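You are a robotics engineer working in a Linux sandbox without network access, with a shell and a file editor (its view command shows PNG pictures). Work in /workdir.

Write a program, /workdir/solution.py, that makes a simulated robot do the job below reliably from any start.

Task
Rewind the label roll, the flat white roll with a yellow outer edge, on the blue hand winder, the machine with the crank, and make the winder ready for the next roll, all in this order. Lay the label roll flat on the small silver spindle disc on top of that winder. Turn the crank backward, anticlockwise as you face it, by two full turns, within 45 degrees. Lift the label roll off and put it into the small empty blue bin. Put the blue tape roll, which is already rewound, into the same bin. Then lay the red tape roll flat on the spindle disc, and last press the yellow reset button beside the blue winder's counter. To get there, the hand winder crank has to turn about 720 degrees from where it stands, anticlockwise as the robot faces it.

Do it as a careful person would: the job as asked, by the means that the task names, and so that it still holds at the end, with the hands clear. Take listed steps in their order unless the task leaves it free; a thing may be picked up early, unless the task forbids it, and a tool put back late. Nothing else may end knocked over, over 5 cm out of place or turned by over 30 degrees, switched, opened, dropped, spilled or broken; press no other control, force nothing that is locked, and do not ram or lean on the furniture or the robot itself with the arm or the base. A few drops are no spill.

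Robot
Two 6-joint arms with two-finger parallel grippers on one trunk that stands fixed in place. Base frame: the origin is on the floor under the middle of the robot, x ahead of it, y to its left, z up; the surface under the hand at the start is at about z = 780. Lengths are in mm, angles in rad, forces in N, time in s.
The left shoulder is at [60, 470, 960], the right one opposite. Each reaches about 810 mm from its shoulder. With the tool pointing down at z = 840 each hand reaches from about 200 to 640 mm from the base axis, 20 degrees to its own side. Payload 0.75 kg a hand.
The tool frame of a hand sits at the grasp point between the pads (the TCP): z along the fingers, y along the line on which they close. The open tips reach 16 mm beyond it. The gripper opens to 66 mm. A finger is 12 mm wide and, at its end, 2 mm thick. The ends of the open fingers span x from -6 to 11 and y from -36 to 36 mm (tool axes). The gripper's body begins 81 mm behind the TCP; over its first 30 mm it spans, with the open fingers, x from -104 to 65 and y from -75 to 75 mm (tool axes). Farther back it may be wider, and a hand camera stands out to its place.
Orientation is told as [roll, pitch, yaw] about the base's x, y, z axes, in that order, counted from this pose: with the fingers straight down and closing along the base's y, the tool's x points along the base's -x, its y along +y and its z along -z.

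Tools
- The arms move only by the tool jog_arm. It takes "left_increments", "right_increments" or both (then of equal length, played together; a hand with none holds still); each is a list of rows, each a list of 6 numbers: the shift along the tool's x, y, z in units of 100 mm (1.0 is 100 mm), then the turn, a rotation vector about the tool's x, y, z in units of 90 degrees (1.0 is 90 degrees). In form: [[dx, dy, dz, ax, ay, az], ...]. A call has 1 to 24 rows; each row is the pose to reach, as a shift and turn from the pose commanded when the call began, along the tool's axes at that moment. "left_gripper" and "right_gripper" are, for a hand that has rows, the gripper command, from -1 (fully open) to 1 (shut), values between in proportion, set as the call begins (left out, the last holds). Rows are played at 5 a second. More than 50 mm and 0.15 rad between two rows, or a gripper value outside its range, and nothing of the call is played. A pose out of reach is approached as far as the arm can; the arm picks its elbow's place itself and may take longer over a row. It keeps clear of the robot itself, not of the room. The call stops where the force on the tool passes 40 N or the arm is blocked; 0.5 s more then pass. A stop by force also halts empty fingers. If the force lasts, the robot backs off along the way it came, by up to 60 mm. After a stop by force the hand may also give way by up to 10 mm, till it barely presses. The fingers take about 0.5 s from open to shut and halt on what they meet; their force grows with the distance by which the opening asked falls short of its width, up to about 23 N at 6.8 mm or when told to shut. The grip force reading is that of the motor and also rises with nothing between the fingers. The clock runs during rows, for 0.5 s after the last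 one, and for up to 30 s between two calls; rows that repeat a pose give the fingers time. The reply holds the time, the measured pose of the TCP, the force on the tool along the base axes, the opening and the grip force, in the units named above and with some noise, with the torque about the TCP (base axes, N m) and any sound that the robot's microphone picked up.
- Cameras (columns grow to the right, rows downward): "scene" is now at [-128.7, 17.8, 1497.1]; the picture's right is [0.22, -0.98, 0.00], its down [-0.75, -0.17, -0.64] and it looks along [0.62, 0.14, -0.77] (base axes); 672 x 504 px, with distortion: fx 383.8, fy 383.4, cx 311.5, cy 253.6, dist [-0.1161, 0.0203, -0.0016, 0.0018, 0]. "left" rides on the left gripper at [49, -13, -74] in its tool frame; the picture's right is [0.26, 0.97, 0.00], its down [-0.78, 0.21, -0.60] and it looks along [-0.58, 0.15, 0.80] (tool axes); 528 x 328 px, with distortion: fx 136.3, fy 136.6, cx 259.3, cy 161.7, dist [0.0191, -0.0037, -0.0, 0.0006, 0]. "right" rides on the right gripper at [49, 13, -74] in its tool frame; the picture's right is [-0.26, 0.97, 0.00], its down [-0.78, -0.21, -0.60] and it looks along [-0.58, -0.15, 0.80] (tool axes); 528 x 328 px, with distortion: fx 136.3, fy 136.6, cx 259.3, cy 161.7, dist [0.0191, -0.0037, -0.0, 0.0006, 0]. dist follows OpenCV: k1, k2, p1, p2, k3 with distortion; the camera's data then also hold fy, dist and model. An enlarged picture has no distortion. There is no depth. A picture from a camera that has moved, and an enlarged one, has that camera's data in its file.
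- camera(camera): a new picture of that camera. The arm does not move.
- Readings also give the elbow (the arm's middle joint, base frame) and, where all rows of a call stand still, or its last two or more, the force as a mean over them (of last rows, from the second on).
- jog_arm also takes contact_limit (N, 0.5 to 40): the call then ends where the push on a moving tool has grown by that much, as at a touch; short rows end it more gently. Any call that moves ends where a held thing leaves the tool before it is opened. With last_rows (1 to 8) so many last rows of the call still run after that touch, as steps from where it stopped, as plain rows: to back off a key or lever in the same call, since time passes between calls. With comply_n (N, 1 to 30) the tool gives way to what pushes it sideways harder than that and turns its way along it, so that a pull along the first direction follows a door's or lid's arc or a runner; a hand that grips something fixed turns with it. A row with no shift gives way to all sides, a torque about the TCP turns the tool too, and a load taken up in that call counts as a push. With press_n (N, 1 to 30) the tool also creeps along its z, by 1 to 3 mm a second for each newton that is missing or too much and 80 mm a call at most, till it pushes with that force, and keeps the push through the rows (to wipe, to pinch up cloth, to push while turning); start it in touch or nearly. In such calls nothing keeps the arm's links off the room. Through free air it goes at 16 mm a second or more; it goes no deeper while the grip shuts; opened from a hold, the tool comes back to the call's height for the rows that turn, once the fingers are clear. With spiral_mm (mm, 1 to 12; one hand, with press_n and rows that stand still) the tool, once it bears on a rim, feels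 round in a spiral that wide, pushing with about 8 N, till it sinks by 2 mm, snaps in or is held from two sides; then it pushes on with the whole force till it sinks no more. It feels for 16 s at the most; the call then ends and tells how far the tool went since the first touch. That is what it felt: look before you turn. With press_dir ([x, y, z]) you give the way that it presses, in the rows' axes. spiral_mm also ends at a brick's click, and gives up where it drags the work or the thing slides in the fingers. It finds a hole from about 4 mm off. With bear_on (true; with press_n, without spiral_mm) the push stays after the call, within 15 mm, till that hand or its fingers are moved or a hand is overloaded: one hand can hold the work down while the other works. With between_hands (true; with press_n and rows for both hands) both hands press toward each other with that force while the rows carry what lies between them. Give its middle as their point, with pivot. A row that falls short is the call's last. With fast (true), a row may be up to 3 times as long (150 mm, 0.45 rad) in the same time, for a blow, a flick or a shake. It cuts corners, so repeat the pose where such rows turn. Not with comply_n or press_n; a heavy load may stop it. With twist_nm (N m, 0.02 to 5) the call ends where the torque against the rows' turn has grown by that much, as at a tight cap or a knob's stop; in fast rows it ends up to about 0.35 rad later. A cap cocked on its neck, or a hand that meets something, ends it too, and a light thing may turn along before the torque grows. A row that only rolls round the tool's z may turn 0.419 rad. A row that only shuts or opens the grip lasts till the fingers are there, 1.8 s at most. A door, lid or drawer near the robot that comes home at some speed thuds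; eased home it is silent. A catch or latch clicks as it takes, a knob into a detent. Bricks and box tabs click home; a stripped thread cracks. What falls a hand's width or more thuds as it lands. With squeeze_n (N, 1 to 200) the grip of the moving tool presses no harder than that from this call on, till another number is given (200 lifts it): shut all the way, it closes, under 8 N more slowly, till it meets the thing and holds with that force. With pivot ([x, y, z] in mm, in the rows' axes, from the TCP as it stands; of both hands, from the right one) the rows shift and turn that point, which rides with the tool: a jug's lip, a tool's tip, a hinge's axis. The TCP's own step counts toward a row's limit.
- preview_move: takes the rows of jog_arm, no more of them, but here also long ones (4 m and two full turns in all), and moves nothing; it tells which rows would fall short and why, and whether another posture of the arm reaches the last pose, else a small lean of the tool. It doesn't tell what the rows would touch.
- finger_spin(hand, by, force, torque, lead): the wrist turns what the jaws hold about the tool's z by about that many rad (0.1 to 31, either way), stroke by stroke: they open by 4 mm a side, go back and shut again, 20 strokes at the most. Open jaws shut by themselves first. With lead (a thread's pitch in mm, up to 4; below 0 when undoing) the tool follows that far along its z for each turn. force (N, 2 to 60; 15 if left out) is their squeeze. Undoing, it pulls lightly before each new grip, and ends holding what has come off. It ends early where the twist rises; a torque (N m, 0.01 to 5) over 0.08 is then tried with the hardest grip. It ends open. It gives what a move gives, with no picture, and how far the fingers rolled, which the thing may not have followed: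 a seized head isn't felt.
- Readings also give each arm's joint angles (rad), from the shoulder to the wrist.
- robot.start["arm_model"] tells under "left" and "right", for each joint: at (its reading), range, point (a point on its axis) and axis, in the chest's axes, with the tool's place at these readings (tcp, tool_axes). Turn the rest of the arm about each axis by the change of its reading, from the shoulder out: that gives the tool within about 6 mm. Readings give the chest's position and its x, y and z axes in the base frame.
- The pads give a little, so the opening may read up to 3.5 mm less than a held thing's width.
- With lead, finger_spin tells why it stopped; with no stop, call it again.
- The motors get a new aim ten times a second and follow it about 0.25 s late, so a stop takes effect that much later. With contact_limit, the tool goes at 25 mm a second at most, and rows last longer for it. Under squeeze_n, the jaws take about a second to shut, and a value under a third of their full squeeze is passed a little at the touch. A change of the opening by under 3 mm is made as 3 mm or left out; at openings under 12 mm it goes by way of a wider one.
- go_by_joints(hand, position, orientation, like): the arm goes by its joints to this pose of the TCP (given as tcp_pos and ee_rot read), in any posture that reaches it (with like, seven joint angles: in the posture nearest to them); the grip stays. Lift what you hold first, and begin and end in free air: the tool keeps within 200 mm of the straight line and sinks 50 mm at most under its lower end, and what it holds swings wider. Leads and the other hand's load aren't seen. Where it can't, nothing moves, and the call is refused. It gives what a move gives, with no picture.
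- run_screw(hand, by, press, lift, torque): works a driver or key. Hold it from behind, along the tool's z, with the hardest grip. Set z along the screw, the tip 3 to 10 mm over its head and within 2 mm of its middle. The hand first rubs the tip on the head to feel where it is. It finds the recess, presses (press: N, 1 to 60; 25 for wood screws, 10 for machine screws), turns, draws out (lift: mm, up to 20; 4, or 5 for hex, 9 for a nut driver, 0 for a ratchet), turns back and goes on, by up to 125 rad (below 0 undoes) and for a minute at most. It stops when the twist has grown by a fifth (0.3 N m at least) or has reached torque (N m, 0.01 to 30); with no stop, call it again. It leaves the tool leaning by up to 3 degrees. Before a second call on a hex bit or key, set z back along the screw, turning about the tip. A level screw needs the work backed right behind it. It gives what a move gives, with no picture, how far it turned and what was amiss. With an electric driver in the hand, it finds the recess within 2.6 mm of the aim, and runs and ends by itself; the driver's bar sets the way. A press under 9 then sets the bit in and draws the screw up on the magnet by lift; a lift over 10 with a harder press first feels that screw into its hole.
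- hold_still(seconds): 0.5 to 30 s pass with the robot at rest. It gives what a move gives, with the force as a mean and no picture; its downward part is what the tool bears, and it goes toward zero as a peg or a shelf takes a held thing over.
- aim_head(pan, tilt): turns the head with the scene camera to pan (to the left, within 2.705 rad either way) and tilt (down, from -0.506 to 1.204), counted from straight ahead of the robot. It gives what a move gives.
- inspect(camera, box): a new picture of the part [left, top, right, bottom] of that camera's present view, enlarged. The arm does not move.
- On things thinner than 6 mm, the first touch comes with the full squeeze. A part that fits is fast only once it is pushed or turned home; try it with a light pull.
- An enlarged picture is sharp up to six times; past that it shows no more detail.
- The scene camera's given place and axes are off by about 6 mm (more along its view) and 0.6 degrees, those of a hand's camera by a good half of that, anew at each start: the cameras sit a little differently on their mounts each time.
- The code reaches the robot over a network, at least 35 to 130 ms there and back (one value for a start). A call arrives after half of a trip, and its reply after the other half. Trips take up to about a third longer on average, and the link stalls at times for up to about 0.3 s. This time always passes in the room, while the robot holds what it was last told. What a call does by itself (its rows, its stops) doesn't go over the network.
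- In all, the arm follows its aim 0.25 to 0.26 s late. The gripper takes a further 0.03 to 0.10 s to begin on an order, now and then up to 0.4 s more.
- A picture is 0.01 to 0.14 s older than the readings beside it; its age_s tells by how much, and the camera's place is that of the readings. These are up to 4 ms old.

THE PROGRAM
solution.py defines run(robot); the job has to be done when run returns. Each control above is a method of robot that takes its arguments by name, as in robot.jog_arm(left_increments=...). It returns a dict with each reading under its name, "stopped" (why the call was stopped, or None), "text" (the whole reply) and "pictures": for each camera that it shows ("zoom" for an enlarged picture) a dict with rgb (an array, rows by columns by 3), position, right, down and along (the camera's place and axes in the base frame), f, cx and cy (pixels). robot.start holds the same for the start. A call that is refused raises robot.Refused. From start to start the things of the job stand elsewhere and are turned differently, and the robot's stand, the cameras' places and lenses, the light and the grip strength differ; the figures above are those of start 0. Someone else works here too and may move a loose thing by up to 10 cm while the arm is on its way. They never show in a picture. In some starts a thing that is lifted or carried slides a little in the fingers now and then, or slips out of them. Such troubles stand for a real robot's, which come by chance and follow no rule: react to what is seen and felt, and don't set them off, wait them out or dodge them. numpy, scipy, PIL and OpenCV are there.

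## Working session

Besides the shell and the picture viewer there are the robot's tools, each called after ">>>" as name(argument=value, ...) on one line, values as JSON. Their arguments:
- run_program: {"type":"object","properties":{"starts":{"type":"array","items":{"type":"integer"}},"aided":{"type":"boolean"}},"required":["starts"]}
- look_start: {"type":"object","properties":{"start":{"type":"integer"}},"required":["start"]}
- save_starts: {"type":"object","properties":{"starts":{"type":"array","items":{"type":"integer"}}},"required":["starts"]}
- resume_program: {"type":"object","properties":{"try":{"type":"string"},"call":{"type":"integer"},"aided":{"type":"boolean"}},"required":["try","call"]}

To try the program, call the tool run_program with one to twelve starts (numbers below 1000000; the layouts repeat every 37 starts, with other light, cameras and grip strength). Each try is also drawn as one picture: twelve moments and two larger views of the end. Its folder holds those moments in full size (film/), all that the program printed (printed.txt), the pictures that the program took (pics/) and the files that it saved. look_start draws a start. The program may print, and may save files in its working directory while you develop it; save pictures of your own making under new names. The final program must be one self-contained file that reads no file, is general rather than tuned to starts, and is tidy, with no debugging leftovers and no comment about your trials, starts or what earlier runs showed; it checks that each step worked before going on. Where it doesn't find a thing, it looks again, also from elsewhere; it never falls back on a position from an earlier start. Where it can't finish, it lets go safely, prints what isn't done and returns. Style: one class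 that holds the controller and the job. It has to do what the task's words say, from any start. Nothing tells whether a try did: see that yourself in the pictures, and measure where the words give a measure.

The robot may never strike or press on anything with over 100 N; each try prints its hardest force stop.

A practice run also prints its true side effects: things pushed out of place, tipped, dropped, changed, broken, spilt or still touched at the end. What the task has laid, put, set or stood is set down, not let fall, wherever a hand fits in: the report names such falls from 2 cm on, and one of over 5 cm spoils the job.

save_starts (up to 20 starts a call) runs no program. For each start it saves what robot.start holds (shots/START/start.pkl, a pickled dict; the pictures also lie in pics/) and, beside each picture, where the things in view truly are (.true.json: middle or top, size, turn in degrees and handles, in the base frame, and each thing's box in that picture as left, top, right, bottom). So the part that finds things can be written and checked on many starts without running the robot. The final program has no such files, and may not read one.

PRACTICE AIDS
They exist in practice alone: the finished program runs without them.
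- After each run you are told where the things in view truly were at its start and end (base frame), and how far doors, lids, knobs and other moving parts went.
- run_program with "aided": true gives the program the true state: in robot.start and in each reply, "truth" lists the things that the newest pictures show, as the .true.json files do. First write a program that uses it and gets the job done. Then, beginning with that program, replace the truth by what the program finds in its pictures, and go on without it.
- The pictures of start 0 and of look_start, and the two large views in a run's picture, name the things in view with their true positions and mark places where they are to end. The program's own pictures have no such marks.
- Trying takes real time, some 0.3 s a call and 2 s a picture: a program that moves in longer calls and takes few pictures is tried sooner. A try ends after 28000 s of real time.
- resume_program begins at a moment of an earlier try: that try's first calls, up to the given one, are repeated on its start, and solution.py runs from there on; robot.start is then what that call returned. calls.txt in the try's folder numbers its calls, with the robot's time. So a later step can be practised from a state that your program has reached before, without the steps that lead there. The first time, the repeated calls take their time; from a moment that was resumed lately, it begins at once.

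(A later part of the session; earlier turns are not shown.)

```bash
cd /workdir && ls && wc -l job.py && sed -n 1,420p job.py
```

```text
__pycache__
bins.py
data.py
dbg.py
dev.py
e1.py
e2.py
ed.py
exp1.py
fit0.py
fr.py
fr2.py
job.py
last.py
lg.py
meas.py
meas2.py
mont.py
off.py
pics
plan.py
runs
shots
solution.py
start0
summ.py
t1.py
t10.py
t11.py
t12.py
t13.py
t14.py
t15.py
t16.py
t17.py
t18.py
t19.py
t2.py
t20.py
t21.py
t22.py
t23.py
t24.py
t25.py
t26.py
t27.py
t28.py
t29.py
t3.py
t4.py
t5.py
t6.py
t7.py
t8.py
t9.py
tab.py
v
1582 job.py
"""Rewind the label roll on the hand winder and make the winder ready for the next roll.

Things are found by fitting 3D edge and colour models to the scene camera's pictures. The same
models, seen by a hand's camera, tell where that hand truly is. Lengths are in mm, angles in rad.
"""
from collections import namedtuple
from functools import partial

import cv2
import numpy as np
from scipy.spatial.transform import Rotation

Pose = namedtuple("Pose", "p R")
Solid = namedtuple("Solid", "p R half bore")  # a box, or with a bore a tube along its z
Model = namedtuple("Model", "edges probes")  # rows of (point, tangent) and of (point, colour)
Roll = namedtuple("Roll", "radius core hole height colour depth")  # depth: of the fingertips
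Load = namedtuple("Load", "hand name grip")  # grip: the tool's pose in the roll's frame

X, Y, Z = np.eye(3)
ORIGIN = Pose(np.zeros(3), np.eye(3))
DEG = np.pi / 180
TABLE = 780.0
STEP = 2.5  # between the points of a model's edge
EDGE_DOUBT = 2.5  # in pixels; large, since the points of one edge err together
BLUE, BLUISH, RED, YELLOW, BROWN, PALE, DARK = range(7)

# The arms.
HANDS = ("left", "right")
FINGERS_DOWN = np.diag([-1.0, 1.0, -1.0])
UPPER_ARM, FOREARM, WRIST, ELBOW_OFFSET = 305.9, 300.0, 199.7, 0.1974
LONG_REACH, REACH, FULL_STRETCH = 555.0, 597.0, 603.5  # of the wrist, from the shoulder
SAG = np.array([0.0, -21.8, -7.3, 0.0, -2.0, 0.0]) / 1000  # aim less reading, at each joint
FRICTION = np.array([3.2, 18.8, 8.0, 3.4, 5.0, 3.0]) / 1000  # half of each joint's dead band
FULL_GAP = 66.0
TIP = np.array([8.4, 0.0, 16.3])  # the fingertips' lowest corner when the tool tilts forward
NOSE = np.array([-6.0, 0.0, 17.0])  # and their foremost corner
# Rows of z, least and greatest x, least and greatest y; y counts outward from the pad.
FINGER = np.array([(-81, -22, 16, 10, 28), (-48, -23, 28, 5, 31), (-22, -14, 17, 2, 17),
                   (0, -6.5, 12, 0, 8), (16.3, -1.5, 8.4, 0, 2)])
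FINGER_EDGES = (((16.6, 16.9, -22), (8.4, 1.5, 16.3)),
                ((8.4, 0, 16.3), (-1.2, 0, 16.3), (-20, 4.5, -40)))
HAND_BOXES = (((-38, 20), np.arange(-75, 76, 15), (-81, -111)),  # finger rail
              ((32, 44, 54, 65), (-24, -8, 8, 24), (-72, -92)),  # hand camera
              ((-55, -70, -88, -106), (-22, 0, 22), (-81, -125)),  # camera bracket
              ((-28, 28), (-30, 30), (-130, -155, -180, -205, -230)))  # wrist

ROLLS = {"label roll": Roll(47.6, 30.0, 27.0, 26.0, YELLOW, 17.0),
         "blue tape roll": Roll(39.6, 25.0, 21.8, 19.0, BLUISH, 13.5),
         "red tape roll": Roll(39.6, 25.0, 21.8, 19.0, RED, 13.5)}
END_PLACES = {"label roll": "bin", "blue tape roll": "bin", "red tape roll": "disc"}

# Doubts about a pose, as shifts along and turns about x, y and z.
LYING = np.array([4, 4, 1.5, 2 * DEG, 2 * DEG, 0])  # the first guess at a flat roll
LEANING = np.array([9, 9, 4, 14 * DEG, 14 * DEG, 0])  # at one that has fallen on something
FAR = np.array([7, 7, 4, 2.5 * DEG, 2.5 * DEG, 2.5 * DEG])  # a hand that has come a long way
NEAR = np.array([4, 4, 3, 1.5 * DEG, 1.5 * DEG, 1.5 * DEG])  # a hand that has just looked
PRIOR = 0.006  # what it takes off a fit's score to be out by the doubt

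# The winder, counted from the table under the crank's hub; x leads into the machine.
HUB = np.array([0.0, 0.0, 85.0])
CRANK_RADIUS, HANDLE_RADIUS, HANDLE_END, HANDLE_ROOT = 55.0, 9.2, -95.0, -30.0
ARM_PLACE, ARM_RADIUS = -23.5, 6.3
DISC, DISC_RADIUS, PIN_HEIGHT = np.array([111.0, 0.0, 164.0]), 35.0, 28.0
BUTTON, BUTTON_RADIUS, BUTTON_TRAVEL = np.array([-19.0, -225.0, 80.0]), 11.5, 6.0
BARE_PANEL = ((0,), (-80, -50, 45), (30, 70, 110))
HOUSING = ((1, 216), (-260, 80), (0, 150))
BENCH = ((-300, 330), (-700, 250))
KEEP_OUT = (((85, 200), (-215, -145), (360, 430)),  # pulley
            ((175, 197), (-211, -189), (150, 430)),  # its post
            ((195, 340), (-500, -280), (0, 100)),  # wire spools
            ((-65, 340), (240, 800), (0, 280)),  # the machine to the left
            ((-25, 340), (-1200, -730), (0, 260)),  # the machine to the right
            ((0, 140), (-740, -630), (0, 45)))  # its tray

# The bin, counted from the table under its middle; x leads to its low front.
BIN_FLOOR, BIN_HEIGHT = 5.0, 70.0
THICK_WALL = 22.0  # added to its walls in planning, so that no finger is planned through them

# Planning.
TILTS = (2, 12, 22, 30, 38, 46, 54)
GRIPS = [(hand, tilt * DEG, side) for hand in HANDS for tilt in TILTS for side in (1, -1)]
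YAWS = np.arange(0, 360, 10) * DEG
HOVER = 50.0  # above a grip, from where the hand looks and goes straight down
DESCENTS = {"disc": (HOVER, PIN_HEIGHT + 10, 10), "bin": (85, 74, 38), "bench": (HOVER, 35, 18)}
RELAY_COST, TOO_COSTLY = 6.0, 200.0
LOOKOUTS = (("right", -170, -430), ("left", -190, -130), ("left", -130, 150))  # from the winder
CRANK_TILT, CRANK_GRIP, CRANK_GAP, CRANK_BACK = 24 * DEG, -80.0, 46.0, 35.0


class Retry(Exception):
    """A step went wrong and can be tried again after a new look."""


# ---------------------------------------------------------------------------------- geometry

def unit(v):
    return v / np.maximum(np.linalg.norm(v, axis=-1, keepdims=True), 1e-9)


def capped(v, length):
    return unit(v) * min(np.linalg.norm(v), length)


def turn(vector):
    return Rotation.from_rotvec(vector).as_matrix()


def turn_of(R):
    return Rotation.from_matrix(R).as_rotvec()


def about(axis, angle):
    return turn(np.multiply.outer(angle, axis))


def align(a, b):
    """The least turn that takes the direction a to b."""
    return turn(unit(np.cross(a, b)) * np.arccos(np.clip(a @ b, -1, 1)))


def tool_axes(yaw, tilt):
    """Fingers closing level, and tilted forward from straight down in the direction yaw."""
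    return about(Z, yaw) @ about(Y, -tilt) @ FINGERS_DOWN


def to_base(frame, points):
    return points @ frame.R.T + frame.p


def to_local(frame, points):
    return (points - frame.p) @ frame.R


def compose(a, b):
    """The pose b, given in the frame a (or in many), in a's own outer frame."""
    return Pose(a.p + a.R @ b.p, a.R @ b.R)


def inverse(a):
    return Pose(-a.p @ a.R, a.R.T)


def raised(pose, height):
    return Pose(pose.p + height * Z, pose.R)


def blend(a, b, count):
    """So many poses along the straight way from a to b, the last of them b."""
    t = np.arange(1, count + 1)[:, None] / count
    return Pose(a.p + t * (b.p - a.p), a.R @ turn(t * turn_of(a.R.T @ b.R)))


def lean_of(pose):
    return np.arccos(min(abs(pose.R[2, 2]), 1.0))


def spread(poses, points):
    """The points as they lie in each of many poses."""
    return points @ np.swapaxes(poses.R, -1, -2) + poses.p[..., None, :]


def excess(value, limit, scale):
    return (np.maximum(value - limit, 0) / scale) ** 2


def grid(*axes):
    return np.stack(np.meshgrid(*axes, indexing="ij"), -1).reshape(-1, len(axes)).astype(float)


def box(frame, xs, ys, zs):
    low, high = np.sort([xs, ys, zs], axis=1).T
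    return Solid(to_base(frame, (low + high) / 2), frame.R, (high - low) / 2, None)


def tube(a, b, radius, bore=0.0):
    half = np.array([radius, radius, np.linalg.norm(b - a) / 2])
    return Solid((a + b) / 2, align(Z, unit(b - a)), half, bore)


def clearance(points, solids, cap=40.0):
    """The signed distance from each point to the nearest solid, up to cap."""
    flat = points.reshape(-1, 3)
    nearest = np.full(len(flat), cap, float)
    low, high = flat.min(0, initial=np.inf), flat.max(0, initial=-np.inf)
    for solid in solids:
        extent = np.abs(solid.R) @ solid.half + cap
        if (solid.p - extent > high).any() or (solid.p + extent < low).any():
            continue
        near = np.flatnonzero((np.abs(flat - solid.p) < extent).all(1))
        q = np.abs(to_local(solid, flat[near]))
        if solid.bore is None:
            q = q - solid.half
        else:
            r = np.hypot(q[:, 0], q[:, 1])
            radial = np.maximum(r - solid.half[0], solid.bore - r) if solid.bore else r - solid.half[0]
            q = np.stack([radial, q[:, 2] - solid.half[2]], 1)
        distance = np.linalg.norm(np.maximum(q, 0), axis=1) + np.minimum(q.max(1), 0)
        nearest[near] = np.minimum(nearest[near], distance)
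    return nearest.reshape(points.shape[:-1])


# ------------------------------------------------------------------------------------ models

def circle(centre, radius, count=None, axis=Z):
    count = count or round(2 * np.pi * radius / STEP)
    a = (np.arange(count) + 0.5) * 2 * np.pi / count
    R = align(Z, axis)
    out, along = np.c_[np.cos(a), np.sin(a), 0 * a], np.c_[-np.sin(a), np.cos(a), 0 * a]
    return np.hstack([centre + radius * out @ R.T, along @ R.T])


def polyline(corners):
    corners, rows = np.array(corners, float), []
    for a, b in zip(corners, corners[1:]):
        count = max(1, round(np.linalg.norm(b - a) / STEP))
        points = a + np.outer((np.arange(count) + 0.5) / count, b - a)
        rows.append(np.hstack([points, np.tile(unit(b - a), (count, 1))]))
    return np.vstack(rows)


def panel(x, ys, zs):
    return polyline([(x, ys[i], zs[j]) for i, j in ((0, 0), (1, 0), (1, 1), (0, 1), (0, 0))])


def flanks(a, b, radius_a, radius_b, eye):
    """The two outlines of a cylinder or cone from a to b, as seen from eye."""
    axis = unit(b - a)
    view = eye - a - axis * ((eye - a) @ axis)
    cos = min(radius_a / max(np.linalg.norm(view), 1e-6), 0.9)
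    outs = [cos * unit(view) + s * np.sqrt(1 - cos ** 2) * unit(np.cross(axis, view)) for s in (1, -1)]
    return np.vstack([polyline([a + radius_a * out, b + radius_b * out]) for out in outs])


def painted(points, colour):
    return np.c_[points[:, :3], np.full(len(points), colour)]


def roll_solid(roll, pose):
    return Solid(pose.p, pose.R, np.array([roll.radius, roll.radius, roll.height / 2]), roll.hole)


def roll_model(roll, eye):
    top = Z * roll.height / 2 * (1 if eye[2] >= 0 else -1)
    edges = [circle(top, roll.radius), circle(top, roll.core), circle(top, roll.hole),
             circle(-top, roll.radius), circle(-top, roll.hole),
             flanks(-top, top, roll.radius, roll.radius, eye)]
    face = PALE if roll.colour == YELLOW else roll.colour
    outer, inner = circle(0.2 * top, roll.radius, 48), circle(0.4 * top, roll.hole, 36)
    toward = unit(eye * [1, 1, 0])
    probes = [painted(outer[outer[:, :3] @ toward > 0.5 * roll.radius], roll.colour),
              painted(inner[inner[:, :3] @ toward < -0.3 * roll.hole], BROWN),
              painted(circle(top, (roll.radius + roll.core) / 2, 14), face)]
    return Model(np.vstack(edges), np.vstack(probes))


def bin_solids(pose, thicker=0.0):
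    """The bin's walls, which can be made thicker on their outer side."""
    wide = 69 + thicker
    solids = [box(pose, (-100 - thicker, -96), (-wide, wide), (0, BIN_HEIGHT))]
    for s in (1, -1):
        solids += [box(pose, (-100, 76), (64 * s, wide * s), (0, 62)),
                   box(pose, (76, 99), (64 * s, wide * s), (20, 47)),
                   box(pose, (-100, 68), (61 * s, (wide + 4) * s), (64, BIN_HEIGHT))]
    front = Pose(to_base(pose, np.array([77.0, 0, BIN_FLOOR])), pose.R @ about(Y, 0.48))
    return solids + [box(front, (0, 4 + thicker), (-69, 69), (0, 41))]


def bin_model():
    edges = [polyline([(x, -y, z), (x, y, z)]) for x, y, z in (
        (-100, 73, 70), (-96, 61, 70), (100, 70, 40), (95, 64, 40), (-96, 64, 5), (77, 64, 5))]
    probes = [grid([-98], np.arange(-50, 51, 20), [25, 50]), grid([88], np.arange(-50, 51, 20), [22])]
    for s in (1, -1):
        lines = ([(-100, 73, 70), (68, 73, 70), (68, 61, 70), (-96, 61, 70)],
                 [(68, 68, 66), (100, 68, 40), (79, 69, 0), (-100, 69, 0), (-100, 69, 64)],
                 [(95, 64, 40), (77, 64, 5), (-96, 64, 5), (-96, 64, 62)])
        edges += [polyline(np.array(line) * [1, s, 1]) for line in lines]
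        probes.append(grid(np.arange(-80, 61, 20), [66 * s], [25, 48]))
    return Model(np.vstack(edges), painted(np.vstack(probes), BLUE))


def handle_place(angle):
    """The crank handle's axis; the angle counts anticlockwise from the top."""
    return HUB + CRANK_RADIUS * about(X, -angle) @ Z


def crank_tubes(angle):
    handle = handle_place(angle)
    return ((handle + HANDLE_END * X, handle + HANDLE_ROOT * X, HANDLE_RADIUS),
            (HUB + ARM_PLACE * X, handle + ARM_PLACE * X, ARM_RADIUS))


def crank_model(angle, eye):
    tubes = crank_tubes(angle)
    edges = [circle(tubes[0][0], HANDLE_RADIUS, axis=X)] + [flanks(a, b, r, r, eye) for a, b, r in tubes]
    return Model(np.vstack(edges), painted(circle(tubes[0][0], HANDLE_RADIUS / 2, 8, X), DARK))


def winder_model(eye):
    (front, back), (right, left), (_, top) = HOUSING
    edges = [panel(0, (-250, 70), (10, 140)), panel(0, (-200, 20), (124, 136)),
             panel(-4, (-194, -106), (66, 102)), circle(HUB - 14 * X, 13.5, axis=X),
             circle(BUTTON, BUTTON_RADIUS, axis=X), circle(BUTTON + 11 * X, 14.5, axis=X),
             flanks(BUTTON, BUTTON + 11 * X, BUTTON_RADIUS, BUTTON_RADIUS, eye),
             polyline([(front, left, 0), (front, left, top), (back, left, top), (back, right, top),
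                       (front, right, top), (front, right, 0)]),
             polyline([(front, left, top), (front, right, top)]),
             circle(DISC, DISC_RADIUS), circle(DISC - 12 * Z, DISC_RADIUS),
             flanks(DISC, DISC + PIN_HEIGHT * Z, 5.8, 3.0, eye), circle(np.array([107.0, -170, top + 3]), 70)]
    probes = [painted(grid([-4], np.arange(-180, -119, 12), [74, 95]), RED),
              painted(circle(BUTTON, 5, 8, X), YELLOW), painted(circle(DISC, 20, 8), PALE),
              painted(grid(*BARE_PANEL), PALE)]
    return Model(np.vstack(edges), np.vstack(probes))


def placed(model, pose):
    edges, probes = model
    return Model(np.hstack([to_base(pose, edges[:, :3]), edges[:, 3:] @ pose.R.T]),
                 np.c_[to_base(pose, probes[:, :3]), probes[:, 3]])


def joined(*models):
    return Model(*(np.vstack(parts) for parts in zip(*models)))


def finger_points(gap):
    """Points along the edges of each of the two fingers."""
    zs = np.linspace(FINGER[0, 0], FINGER[-1, 0], 11)
    sections = np.stack([np.interp(zs, FINGER[:, 0], column) for column in FINGER.T], 1)
    points = np.vstack([sections[:, [i, j, 0]] for i in (1, 2) for j in (3, 4)])
    return np.stack([(points + Y * gap / 2) * [1, s, 1] for s in (1, -1)])


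def finger_model(gap):
    edges = np.vstack([polyline(np.array(line) + Y * gap / 2) for line in FINGER_EDGES])
    return Model(np.vstack([edges, edges * [1, -1, 1, 1, -1, 1]]), np.zeros((0, 4)))


def hand_points(gap):
    return np.vstack([*finger_points(gap), *(grid(*axes) for axes in HAND_BOXES)])


def wall_grip(roll, tilt, side):
    """The tool's pose in a roll's frame, with one finger in the hole and one outside."""
    R = tool_axes(0.0, tilt)
    return Pose(np.array([0, side * ((roll.radius + roll.hole) / 2 - 1),
                          roll.height / 2 - roll.depth - (R @ TIP)[2]]), R)


def open_gap(roll):
    return roll.radius - roll.hole + 18


# ------------------------------------------------------------------------------------ the job

class WinderJob:
    """The controller of both arms, their sight and planning, and the steps of the job."""

    def __init__(self, robot):
        self.robot = robot
        self.reply = robot.start
        self.random = np.random.default_rng(0)
        chest = np.array(robot.start["chest position"])
        self.shoulder = {h: chest + robot.start["arm_model"][h]["point"][1] for h in HANDS}
        self.aim = {h: self.reading(h) for h in HANDS}  # the commanded pose
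        self.trim = {h: np.zeros(6) for h in HANDS}  # learnt part of the joints' sag
        self.shift = {h: np.zeros(3) for h in HANDS}  # true place less the read one
        self.twist = {h: np.eye(3) for h in HANDS}  # true axes in the read ones
        self.usual_shift = np.zeros(3)  # the part of the shift that is common to all postures
        self.error_at_winder = None  # the left hand's shift and twist in front of the winder
        self.mount = dict.fromkeys((*HANDS, "scene"), ORIGIN)  # error of a camera's place
        self.white = np.ones(3)  # the colour in which the scene camera shows the winder's panel
        self.load = None
        self.pan = self.overview = self.winder = self.bin = None
        self.surveyed = None  # the reply after which the bench was last surveyed
        self.crank = 0.0  # anticlockwise from the top, with its full turns
        self.crank_goal = None
        self.rolls = {}
        self.litter = []
        self.setbacks = 0  # in the present step

    # -------------------------------------------------------------------------------- motion

    def reading(self, hand):
        R = Rotation.from_euler("xyz", self.reply[hand + "_ee_rot"]).as_matrix() @ FINGERS_DOWN
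        return Pose(np.array(self.reply[hand + "_tcp_pos"], float), R)

    def pose(self, hand):
        """Where the tool truly is, as far as its camera has shown."""
        p, R = self.reading(hand)
        return Pose(p + self.shift[hand], R @ self.twist[hand])

    def as_read(self, hand, pose):
        return Pose(pose.p - self.shift[hand], pose.R @ self.twist[hand].T)

    def gap(self, hand):
        return self.reply[hand + "_opening"]

    def joints(self, hand, pose):
        """The joint angles, elbow up, of one pose or many, and the wrist's reach."""
        w = pose.p - WRIST * pose.R[..., 2] - self.shoulder[hand]
        reach = np.linalg.norm(w, axis=-1)
        d = np.clip(reach, 100, FULL_STRETCH)
        waist = np.arctan2(w[..., 1], w[..., 0])
        lift = np.arccos((UPPER_ARM ** 2 + d ** 2 - FOREARM ** 2) / (2 * UPPER_ARM * d))
        shoulder = np.arccos(w[..., 2] / reach) - lift - ELBOW_OFFSET
        bend = np.arccos((d ** 2 - UPPER_ARM ** 2 - FOREARM ** 2) / (2 * UPPER_ARM * FOREARM))
        elbow = bend + ELBOW_OFFSET
        M = np.swapaxes(about(Z, waist) @ about(Y, shoulder + elbow), -1, -2) @ pose.R
        wrist = [np.arctan2(M[..., 1, 2], M[..., 0, 2]), np.arccos(np.clip(M[..., 2, 2], -1, 1)),
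                 np.arctan2(M[..., 2, 1], -M[..., 2, 0])]
        return np.stack([waist, shoulder, elbow, *wrist], -1), reach

    def forward(self, hand, q):
        q = np.moveaxis(q, -1, 0)
        upper = about(Z, q[0]) @ about(Y, q[1] + ELBOW_OFFSET)
        fore = about(Z, q[0]) @ about(Y, q[1] + q[2])
        R = fore @ about(Z, q[3]) @ about(Y, q[4]) @ about(Z, q[5])
        p = UPPER_ARM * upper[..., 2] + FOREARM * fore[..., 2] + WRIST * R[..., 2]
        return Pose(self.shoulder[hand] + p, R)
```

```bash
cd /workdir && sed -n 420,850p job.py
```

```text
    def joints_now(self, hand):
        return self.joints(hand, self.reading(hand))[0]

    def joints_for(self, hand, pose):
        return self.joints(hand, self.as_read(hand, pose))[0]

    def row_counts(self, hand, path, step):
        """How many rows each leg of a joint path needs at step mm a row."""
        p, R = self.forward(hand, path)
        turns = np.linalg.norm(turn_of(np.swapaxes(R[:-1], 1, 2) @ R[1:]), axis=1)
        turns = np.maximum(turns, np.abs(np.diff(path, axis=0)).max(1) / 1.3)
        return np.maximum(np.linalg.norm(np.diff(p, axis=0), axis=1) / step,
                          turns / min(0.11, step / 130))

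    def jog(self, hand, rows, **options):
        self.reply = self.robot.jog_arm(**{hand + "_increments": np.asarray(rows).tolist()}, **options)
        if self.reply["stopped"]:
            self.aim[hand], self.trim[hand] = self.reading(hand), np.zeros(6)
            raise Retry(self.reply["stopped"])

    def play(self, hand, poses):
        """Commands these poses one after another, in rows no longer than the robot allows."""
        aims = [self.aim[hand]]
        for pose in poses:
            p, R = compose(inverse(aims[-1]), pose)
            count = 1 + int(max(np.linalg.norm(p) / 46, np.linalg.norm(turn_of(R)) / 0.135))
            aims += [Pose(*parts) for parts in zip(*blend(aims[-1], pose, count))]
        for first in range(1, len(aims), 24):
            part = aims[first:first + 24]
            rows = [compose(inverse(self.aim[hand]), aim) for aim in part]
            self.jog(hand, [np.r_[p / 100, turn_of(R) / (np.pi / 2)] for p, R in rows])
            self.aim[hand] = part[-1]
            p, R = compose(inverse(self.aim[hand]), self.reading(hand))
            if np.linalg.norm(p) > 70 or np.linalg.norm(turn_of(R)) > 0.3:
                self.aim[hand], self.trim[hand] = self.reading(hand), np.zeros(6)
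                raise Retry(f"the {hand} arm falls short of its way")

    def follow(self, hand, path, step, free=True, restarts=2):
        """Runs a joint path, aiming each joint ahead by its sag and its friction.

        In a stretched arm that friction can read as a force that stops a free move; it is restarted.
        """
        now = self.joints_now(hand)
        path = np.vstack([now, path])
        along = np.r_[0, np.cumsum(self.row_counts(hand, path, step) + 1e-6)]
        marks = np.linspace(0, along[-1], int(np.ceil(along[-1])) + 1)
        path = np.stack([np.interp(marks, along, column) for column in path.T], 1)
        aims, bias = [], SAG + self.trim[hand]
        slack = np.clip((self.joints(hand, self.aim[hand])[0] - now - bias) / FRICTION, -1, 1)
        for before, q in zip(path, path[1:]):
            slack = np.clip(slack + (q - before) / 0.001, -1, 1)
            aims.append(self.forward(hand, q + bias + FRICTION * slack))
        try:
            self.play(hand, aims)
        except Retry as why:
            now, reach = self.joints(hand, self.reading(hand))
            if not (free and restarts and reach > LONG_REACH and "force" in str(why)):
                raise
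            passed = np.linalg.norm(path[:-1] - now, axis=1).argmin()
            self.follow(hand, path[passed + 1:], step, free, restarts - 1)
            return
        if free:
            error = (path[-1] - self.joints_now(hand)) * (np.abs(slack) == 1)
            self.trim[hand] = np.clip(self.trim[hand] + 0.5 * error, -0.04, 0.04)

    def line(self, hand, start, end):
        """The joint path of a straight move between two true poses."""
        return self.joints_for(hand, blend(start, end, 8))

    def reach_for(self, hand, pose):
        return self.joints(hand, self.as_read(hand, pose))[1]

    def move(self, hand, goal, step=15.0, within=None, free=True):
        """Moves straight to a true pose; with a tolerance, corrects till it is there."""
        if within and self.reach_for(hand, goal) > FULL_STRETCH:
            raise Retry(f"the {hand} arm is too short for this way")
        trim = self.trim[hand]
        for blocked_from in (18, 12, 9, 7):
            self.follow(hand, self.line(hand, self.pose(hand), goal), step, free)
            error = np.linalg.norm(self.pose(hand).p - goal.p)
            if within is None or error < within:
                return
            if error > blocked_from:
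                self.trim[hand] = trim
                self.relax(hand)
                raise Retry(f"the {hand} hand does not get where it should")

    def move_by(self, hand, offset, **options):
        p, R = self.pose(hand)
        self.move(hand, Pose(p + offset, R), **options)

    def set_gap(self, hand, gap):
        command = float(np.clip(1 - 2 * gap / FULL_GAP, -1, 1))
        self.jog(hand, np.zeros((1, 6)), **{hand + "_gripper": command})

    def within_reach(self, hand, pose):
        """The pose, drawn back toward the shoulder as far as the arm's length demands."""
        back = unit((self.shoulder[hand] - pose.p) * [1, 1, 0])
        p = pose.p + np.arange(0, 300, 5)[:, None] * back
        return Pose(p[np.argmax(self.reach_for(hand, Pose(p, pose.R)) < REACH)], pose.R)

    def travel(self, hand, goal):
        """Goes up, across and down to a pose, as low as leaves the hand and its load clear."""
        start, solids, outline, best = self.pose(hand), self.solids(), self.outline(hand), None
        for height in np.arange(TABLE + 60, TABLE + 341, 20):
            for draw_back in (0, 60, 140):
                ends = []
                for end in (start, goal):
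                    back = unit((self.shoulder[hand] - end.p) * [1, 1, 0])
                    far = np.linalg.norm((end.p - self.shoulder[hand])[:2]) > 380
                    p = end.p + Z * max(0, height - end.p[2]) + back * draw_back * far
                    ends.append(self.within_reach(hand, Pose(p, end.R)))
                legs = [self.line(hand, start, ends[0]),
                        np.linspace(*(self.joints_for(hand, end) for end in ends), 30)[1:],
                        self.line(hand, ends[1], goal)]
                path = np.vstack([self.joints_now(hand), *legs])
                p, R = self.forward(hand, path)
                poses = Pose(p + self.shift[hand], R @ self.twist[hand])
                points = spread(poses, outline)
                room = np.minimum(clearance(points, solids, 45), points[..., 2] - TABLE).min(1)
                off_ends = np.minimum(room[0] + 0.3 * np.linalg.norm(p - p[0], axis=1),
                                      room[-1] + 0.3 * np.linalg.norm(p - p[-1], axis=1))
                short = np.maximum(np.minimum(35, off_ends) - room, 0).max()
                straight = min(0.3, path[0, 4], path[-1, 4]) - path[:, 4].min()  # of the wrist
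                cost = (short ** 2 + excess(straight, 0, 0.02)
                        + np.linalg.norm(np.diff(p, axis=0), axis=1).sum() / 20)
                if best is None or cost < best[0]:
                    best = cost, path[1:]
        self.follow(hand, best[1], 32)

    def holds(self, hand):
        return self.load is not None and self.load.hand == hand

    def outline(self, hand):
        """Points of a hand and its load, in the tool's frame."""
        points = hand_points(self.gap(hand))
        if not self.holds(hand):
            return points
        roll = ROLLS[self.load.name]
        rims = np.vstack([circle(-Z * roll.height / 2, r, 24)[:, :3] for r in (roll.radius, roll.hole)])
        return np.vstack([points, to_local(self.load.grip, rims)])

    def park(self, hand):
        """Takes a hand out of the scene camera's way; a held roll stays level and over the bench."""
        side = np.sign(self.shoulder[hand][1])
        if self.holds(hand):
            place = Pose(self.shoulder[hand] + [345, -10 * side, -90], np.eye(3))
            frame = self.best_yaw(hand, self.load.grip, place, self.gap(hand), self.solids())[1]
            self.travel(hand, compose(frame, self.load.grip))
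            return
        goal = Pose(self.shoulder[hand] + [260, 30 * side, 40], tool_axes(0.1 * side, 15 * DEG))
        if np.linalg.norm(self.pose(hand).p - goal.p) > 60:
            self.travel(hand, goal)
            self.restate_aim(hand, self.as_read(hand, goal))

    def restate_aim(self, hand, pose):
        """A move by the joints into the usual posture, after which the commanded pose is known."""
        angles = Rotation.from_matrix(pose.R @ FINGERS_DOWN).as_euler("xyz")
        mirror = -np.sign(self.shoulder[hand][1])
        posture = np.insert(self.joints(hand, pose)[0] * [mirror, 1, 1, mirror, 1, mirror], 2, 0)
        try:
            self.reply = self.robot.go_by_joints(hand=hand, position=pose.p.tolist(),
                                                 orientation=angles.tolist(), like=posture.tolist())
        except self.robot.Refused:
            return
        self.aim[hand] = self.reading(hand) if self.reply["stopped"] else pose
        self.trim[hand] = np.zeros(6)

    # ------------------------------------------------------------------------------ pictures

    def picture(self, camera, region=None):
        """A picture with its edge and colour maps; a hand's is placed where the hand truly is."""
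        if region is None:
            reply = self.robot.camera(camera=camera)
        else:
            reply = self.robot.inspect(camera=camera, box=[int(round(v)) for v in region])
        shot = dict(reply["pictures"]["zoom" if region is not None else camera])
        frame = Pose(np.array(shot["position"], float),
                     np.stack([shot["right"], shot["down"], shot["along"]], 1))
        shot["mask"] = np.ones(shot["rgb"].shape[:2], np.float32)
        shot["frame"], white = compose(frame, self.mount["scene"]), self.white
        if camera in HANDS:
            read, true = self.reading(camera), self.pose(camera)
            shot["frame"] = compose(compose(true, self.mount[camera]), compose(inverse(read), frame))
            for finger in finger_points(self.gap(camera)):
                self.blank(shot, to_base(true, finger))
            white = np.median(shot["rgb"][shot["mask"] == 0], 0) + 10  # the fingers are grey
        self.add_maps(shot, white)
        return shot

    @staticmethod
    def add_maps(shot, white):
        rgb = (shot["rgb"] * (white.mean() / white / 255)).astype(np.float32)
        shot["tone"] = cv2.GaussianBlur(np.sqrt(rgb), (0, 0), 0.8)
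        gx, gy = (cv2.Sobel(shot["tone"], cv2.CV_32F, i, 1 - i) / 8 for i in (1, 0))
        power = (gx * gx + gy * gy).sum(2)
        floor = 0.010 ** 2 + 5 * np.median(power)
        shot["edges"] = np.dstack([(gx * gx - gy * gy).sum(2), (2 * gx * gy).sum(2)]) / (
            power + floor)[..., None]
        r, g, b = np.moveaxis(cv2.GaussianBlur(rgb, (0, 0), 0.8) + 0.02, 2, 0)
        high, low = np.maximum(np.maximum(r, g), b), np.minimum(np.minimum(r, g), b)
        blue, red = (b - np.maximum(r, g)) / b, (r - np.maximum(g, b)) / r
        ramps = {BLUE: (blue, 0.3, 0.55), BLUISH: (blue, -0.02, 0.25), RED: (red, 0.02, 0.3),
                 YELLOW: ((np.minimum(r, g) - b) / high, 0.25, 0.55),
                 BROWN: (np.minimum((r - b) / (r + b), g / r - 0.5), -0.08, 0.08),
                 PALE: (np.minimum(low / high, high + 0.4), 0.65, 0.85),
                 DARK: (np.minimum(low / high, 1.05 - high), 0.5, 0.75)}
        rivals = (BLUISH, RED)  # glare pales both, so each also counts against the other
        shot["colours"] = {colour: np.clip((v - a) / (z - a), -0.7 * (colour in rivals), 1)
                           for colour, (v, a, z) in ramps.items()}

    @staticmethod
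    def project(shot, points):
        q = to_local(shot["frame"], points)
        depth = np.maximum(q[..., 2], 1.0)
        x, y = np.clip(q[..., 0] / depth, -9, 9), np.clip(q[..., 1] / depth, -9, 9)
        if "dist" in shot:
            k1, k2, p1, p2, k3 = shot["dist"]
            r2 = np.minimum(x * x + y * y, 2 * (shot["cx"] / shot["f"]) ** 2)
            k = 1 + r2 * (k1 + r2 * (k2 + r2 * k3))
            x, y = (x * k + 2 * p1 * x * y + p2 * (r2 + 2 * x * x),
                    y * k + 2 * p2 * x * y + p1 * (r2 + 2 * y * y))
        return np.stack([shot["f"] * x + shot["cx"], shot.get("fy", shot["f"]) * y + shot["cy"]], -1)

    @staticmethod
    def sample(image, pixels):
        """The image's values at a 2D array of pixels, and zero outside it."""
        return cv2.remap(image, pixels.astype(np.float32), None, cv2.INTER_LINEAR)

    def blank(self, shot, points):
        """Marks what lies behind a convex body as not to be used."""
        pixels = np.clip(self.project(shot, points), -2000, 2000).astype(np.int32)
        hull = cv2.convexHull(pixels)
        cv2.fillConvexPoly(shot["mask"], hull, 0)
        cv2.polylines(shot["mask"], [hull], True, 0, 7)

    def zoom(self, points):
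        """An enlarged scene picture that holds all these points."""
        height, width = self.overview["rgb"].shape[:2]
        pixels = self.project(self.overview, points)
        low, high = pixels.min(0) - 6, pixels.max(0) + 6
        size = np.array([width, height]) * np.clip(((high - low) / [width, height]).max(), 1 / 5, 1)
        corner = np.clip((low + high - size) / 2, 0, [width, height] - size)
        return self.picture("scene", np.r_[corner, corner + size])

    @staticmethod
    def hidden(shot, points, solids):
        """Which points lie behind one of the solids."""
        eye, steps = shot["frame"].p, np.arange(2, 260, 2.5)
        rays = points[:, None] + unit(eye - points)[:, None] * steps[:, None]
        before_eye = steps < np.linalg.norm(eye - points, axis=1)[:, None]
        return ((clearance(rays, solids, 1.0) < -0.9) & before_eye).any(1)

    def visible(self, shot, model, solids):
        """The part of a model that shows in a picture, its edge points spaced evenly there."""
        def shown(rows):
            if len(rows):
                rows = rows[self.sample(shot["mask"], self.project(shot, rows[:, :3])[None])[0] > 0.9]
            return rows[~self.hidden(shot, rows[:, :3], solids)]

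        edges = shown(model.edges)
        ends = [self.project(shot, edges[:, :3] + along * edges[:, 3:]) for along in (0, STEP)]
        lengths = np.linalg.norm(ends[1] - ends[0], axis=1)
        marks = np.floor(np.cumsum(lengths) / max(2.5, lengths.sum() / 280))
        return Model(edges[np.diff(marks, prepend=0) > 0], shown(model.probes))

    def match(self, shot, model, pivot, moves, blur=0.0):
        """How well edges and colours fit, for each of the model's shifts and turns about pivot."""
        edges = shot["edges"] * shot["mask"][..., None]
        if blur:
            edges = cv2.GaussianBlur(edges, (0, 0), blur) * np.sqrt(1 + (blur / 1.5) ** 2)
        scores = []
        for part in np.array_split(moves, 1 + len(moves) // 1500):
            Rt, centre = np.swapaxes(turn(part[:, 3:]), 1, 2), pivot + part[:, None, :3]
            points = (model.edges[:, :3] - pivot) @ Rt + centre
            pixels = self.project(shot, points)
            t = self.project(shot, points + model.edges[:, 3:] @ Rt) - pixels
            a, b = np.moveaxis(self.sample(edges, pixels), -1, 0)
            tx, ty = t[..., 0], t[..., 1]
            agree = (a * (ty * ty - tx * tx) - b * 2 * tx * ty) / (tx * tx + ty * ty + 1e-9)
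            colour, wanted = np.ones(len(part)), np.unique(model.probes[:, 3]).astype(int)
            for k in wanted:
                probes = (model.probes[model.probes[:, 3] == k, :3] - pivot) @ Rt + centre
                share = self.sample(shot["colours"][k], self.project(shot, probes)).mean(1)
                colour *= (0.03 + 0.97 * np.maximum(share, 0)) ** (1 / len(wanted))
            scores.append(np.c_[agree.mean(1), colour])
        return np.vstack(scores)

    def search(self, shot, model, pivot, moves, jitter, weight=np.zeros((6, 6))):
        """Breeds the best of the tried moves, ever finer; weight holds the moves near zero."""
        distance = np.median(np.linalg.norm(model.edges[:, :3] - shot["frame"].p, axis=1))
        for scale in (1.0, 0.7, 0.45, 0.3, 0.15):
            blur = min(0.5 * scale * jitter[:3].max() * shot["f"] / distance, 5.0)
            score = self.match(shot, model, pivot, moves, blur) @ [1, 0.6]
            best = moves[np.argsort(PRIOR * ((moves @ weight) * moves).sum(1) - score)[:60]]
            young = np.repeat(best, 16, 0)
            moves = np.vstack([best, young + self.random.normal(size=young.shape) * jitter * scale * 0.7])
        return best[0]

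    def slopes(self, shot, edges, pivot):
        """Each edge point's pixel and normal, and how far a shift or turn moves it along that."""
        points = edges[:, :3]
        pixels = self.project(shot, points)
        normal = unit(self.project(shot, points + edges[:, 3:]) - pixels)[:, ::-1] * [1, -1]
        pulls = np.stack([((self.project(shot, points + 0.1 * axis) - pixels) * normal).sum(1) / 0.1
                          for axis in (X, Y, Z)], 1)
        return pixels, normal, np.hstack([pulls, np.cross(points - pivot, pulls)])

    def refine(self, shot, model, pivot, move, weight):
        """Draws the model onto the nearest edges; gives the move."""
        def slopes_now():
            R = turn(move[3:])
            edges = placed(model, Pose(pivot + move[:3] - R @ pivot, R)).edges
            return self.slopes(shot, edges, pivot + move[:3])

        index = np.arange(len(model.edges))
        for width in (4.0, 3.0, 2.0, 2.0):
            pixels, normal, _ = slopes_now()
            offsets = np.arange(-width - 1, width + 1.1, 0.5)
            tones = self.sample(shot["tone"], pixels[:, None] + offsets[:, None] * normal[:, None])
            slope = np.linalg.norm(tones[:, 2:] - tones[:, :-2], axis=2)
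            before, here, after = slope[:, :-2], slope[:, 1:-1], slope[:, 2:]
            merit = ((here >= before) & (here > after) & (here > 0.015)) * np.sqrt(here) * np.exp(
                -0.5 * (offsets[2:-2] / width) ** 2)
            k = merit.argmax(1)
            a, b, c = before[index, k], here[index, k], after[index, k]
            found = offsets[k + 2] + 0.25 * (a - c) / np.minimum(a - 2 * b + c, -1e-9)
            target = pixels + found[:, None] * normal
            for _ in range(3):
                pixels, _, J = slopes_now()
                errors = ((pixels - target) * normal).sum(1)
                trust = (merit.max(1) > 0) / (1 + (errors / (width / 2.5)) ** 2) ** 2 / EDGE_DOUBT ** 2
                move = move - np.linalg.solve(J.T @ (J * trust[:, None]) + weight,
                                              J.T @ (trust * errors) + weight @ move)
        return move

    def locate(self, shot, build, pose, doubt, others=(), wide=True):
        """Fits one thing near a pose; gives its pose and how well its edges and colours fit.

        build(pose, eye) gives the thing's model, in the base frame, and its solids.
        """
        doubt = np.maximum(doubt, 1e-4)
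        weight, eye, move = np.diag(doubt ** -2.0), shot["frame"].p, np.zeros(6)
        for stage in ("search", "refine", "judge")[0 if wide else 1:]:
            now = Pose(pose.p + move[:3], turn(move[3:]) @ pose.R)
            model, solids = build(now, eye)
            model = self.visible(shot, model, [*solids, *others])
            if len(model.edges) < 20:
                return now, np.zeros(2)
            if stage == "judge":
                return now, self.match(shot, model, now.p, np.zeros((1, 6)))[0]
            back = turn(-move[3:])
            model = placed(model, Pose(pose.p - back @ now.p, back))
            if stage == "search":
                moves = self.random.normal(size=(2500, 6)) * doubt
                move = self.search(shot, model, pose.p, moves, doubt / 2, weight)
            else:
                move = self.refine(shot, model, pose.p, move, weight)

    # ------------------------------------------------------------------------------ the room

    @staticmethod
    def roll_builder(name):
        roll = ROLLS[name]
        return lambda pose, eye: (placed(roll_model(roll, to_local(pose, eye)), pose),
                                  [roll_solid(roll, pose)])

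    @staticmethod
    def build_bin(pose, eye):
        return placed(bin_model(), pose), bin_solids(pose)

    def build_winder(self, pose, eye, crank=None):
        """The winder; with the crank's angle, the crank is a part of its model."""
        model = winder_model(to_local(pose, eye))
        if crank is not None:
            model = joined(model, crank_model(crank, to_local(pose, eye)))
        return placed(model, pose), self.winder_solids(pose, crank)

    def winder_solids(self, pose, crank=None):
        """The housing with what stands out from it; the last two solids are the crank."""
        tubes = ((DISC - 12 * Z, DISC, DISC_RADIUS), (DISC, DISC + PIN_HEIGHT * Z, 3.5),
                 (BUTTON, BUTTON * [0, 1, 1], BUTTON_RADIUS), (HUB - 14 * X, HUB, 13.5),
                 *crank_tubes(self.crank if crank is None else crank))
        return [box(pose, *HOUSING)] + [tube(to_base(pose, a), to_base(pose, b), r) for a, b, r in tubes]

    def solids(self, but=None, work=None):
        """All that a hand must keep clear of, the table aside, when it works at a place."""
        solids = [box(ORIGIN, (-300, 170), (-700, 700), (600, 835))]  # own deck
        if self.winder:
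            solids += self.winder_solids(self.winder)[:-2 if but == "crank" else None]
            solids += [box(self.winder, *b) for b in KEEP_OUT]
        if self.bin and work and self.in_bin(work.p):
            solids += bin_solids(self.bin, THICK_WALL)
        elif self.bin:
            solids += bin_solids(self.bin) + [box(self.bin, (-96, 77), (-64, 64), (0, 64))]
        solids += [roll_solid(ROLLS[name], pose) for name, pose in self.rolls.items() if name != but]
        return solids + self.litter

    def sweep(self, shot, model, places, yaws=(0.0,), count=3, apart=45.0):
        """The best few distinct poses for an upright model among these places."""
        rows = grid(np.arange(len(places)), yaws)
        moves = np.c_[places[rows[:, 0].astype(int)], np.outer(rows[:, 1], Z)]
        distance = np.linalg.norm(places.mean(0) - shot["frame"].p)
        model = Model(model.edges[::1 + len(model.edges) // 150], model.probes)
        score = self.match(shot, model, np.zeros(3), moves, 3.0 * shot["f"] / distance) @ [1, 1]
        poses = []
        for _ in range(count):
            best = moves[score.argmax()]
            poses.append(Pose(best[:3], turn(best[3:])))
            near = np.linalg.norm(moves[:, :3] - best[:3], axis=1) < apart
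            score[near & (np.cos(moves[:, 5] - best[5]) > 0.5)] = -9
        return poses

    def find_winder(self):
        shot = self.overview
        model = winder_model(shot["frame"].p - [600, 300, TABLE])
        places = grid(np.arange(400, 800, 8), np.arange(-100, 600, 8), [TABLE])
        guesses = self.sweep(shot, model, places, np.arange(-24, 25, 8) * DEG, 2)
        doubt = np.array([8, 8, 0, 0, 0, 4 * DEG])
        pose, score = max((self.locate(shot, self.build_winder, guess, doubt) for guess in guesses),
                          key=lambda fit: fit[1].sum())
        close = self.zoom(to_base(pose, grid((-100, 220), (-260, 80), (0, 200))))
        doubt = np.array([8, 8, 8, DEG, DEG, DEG])
        for scale in (1.0, 0.7, 0.4):
            pose, score = max((self.locate(close, self.build_winder, pose, scale * doubt) for _ in range(2)),
                              key=lambda fit: fit[1][0])
        if score[0] < 0.4 or score[1] < 0.4:
            return None
        pixels = self.project(close, to_base(pose, grid(*BARE_PANEL)))
        self.white = np.median(self.sample(close["rgb"], pixels[None])[0], 0) + 10
```

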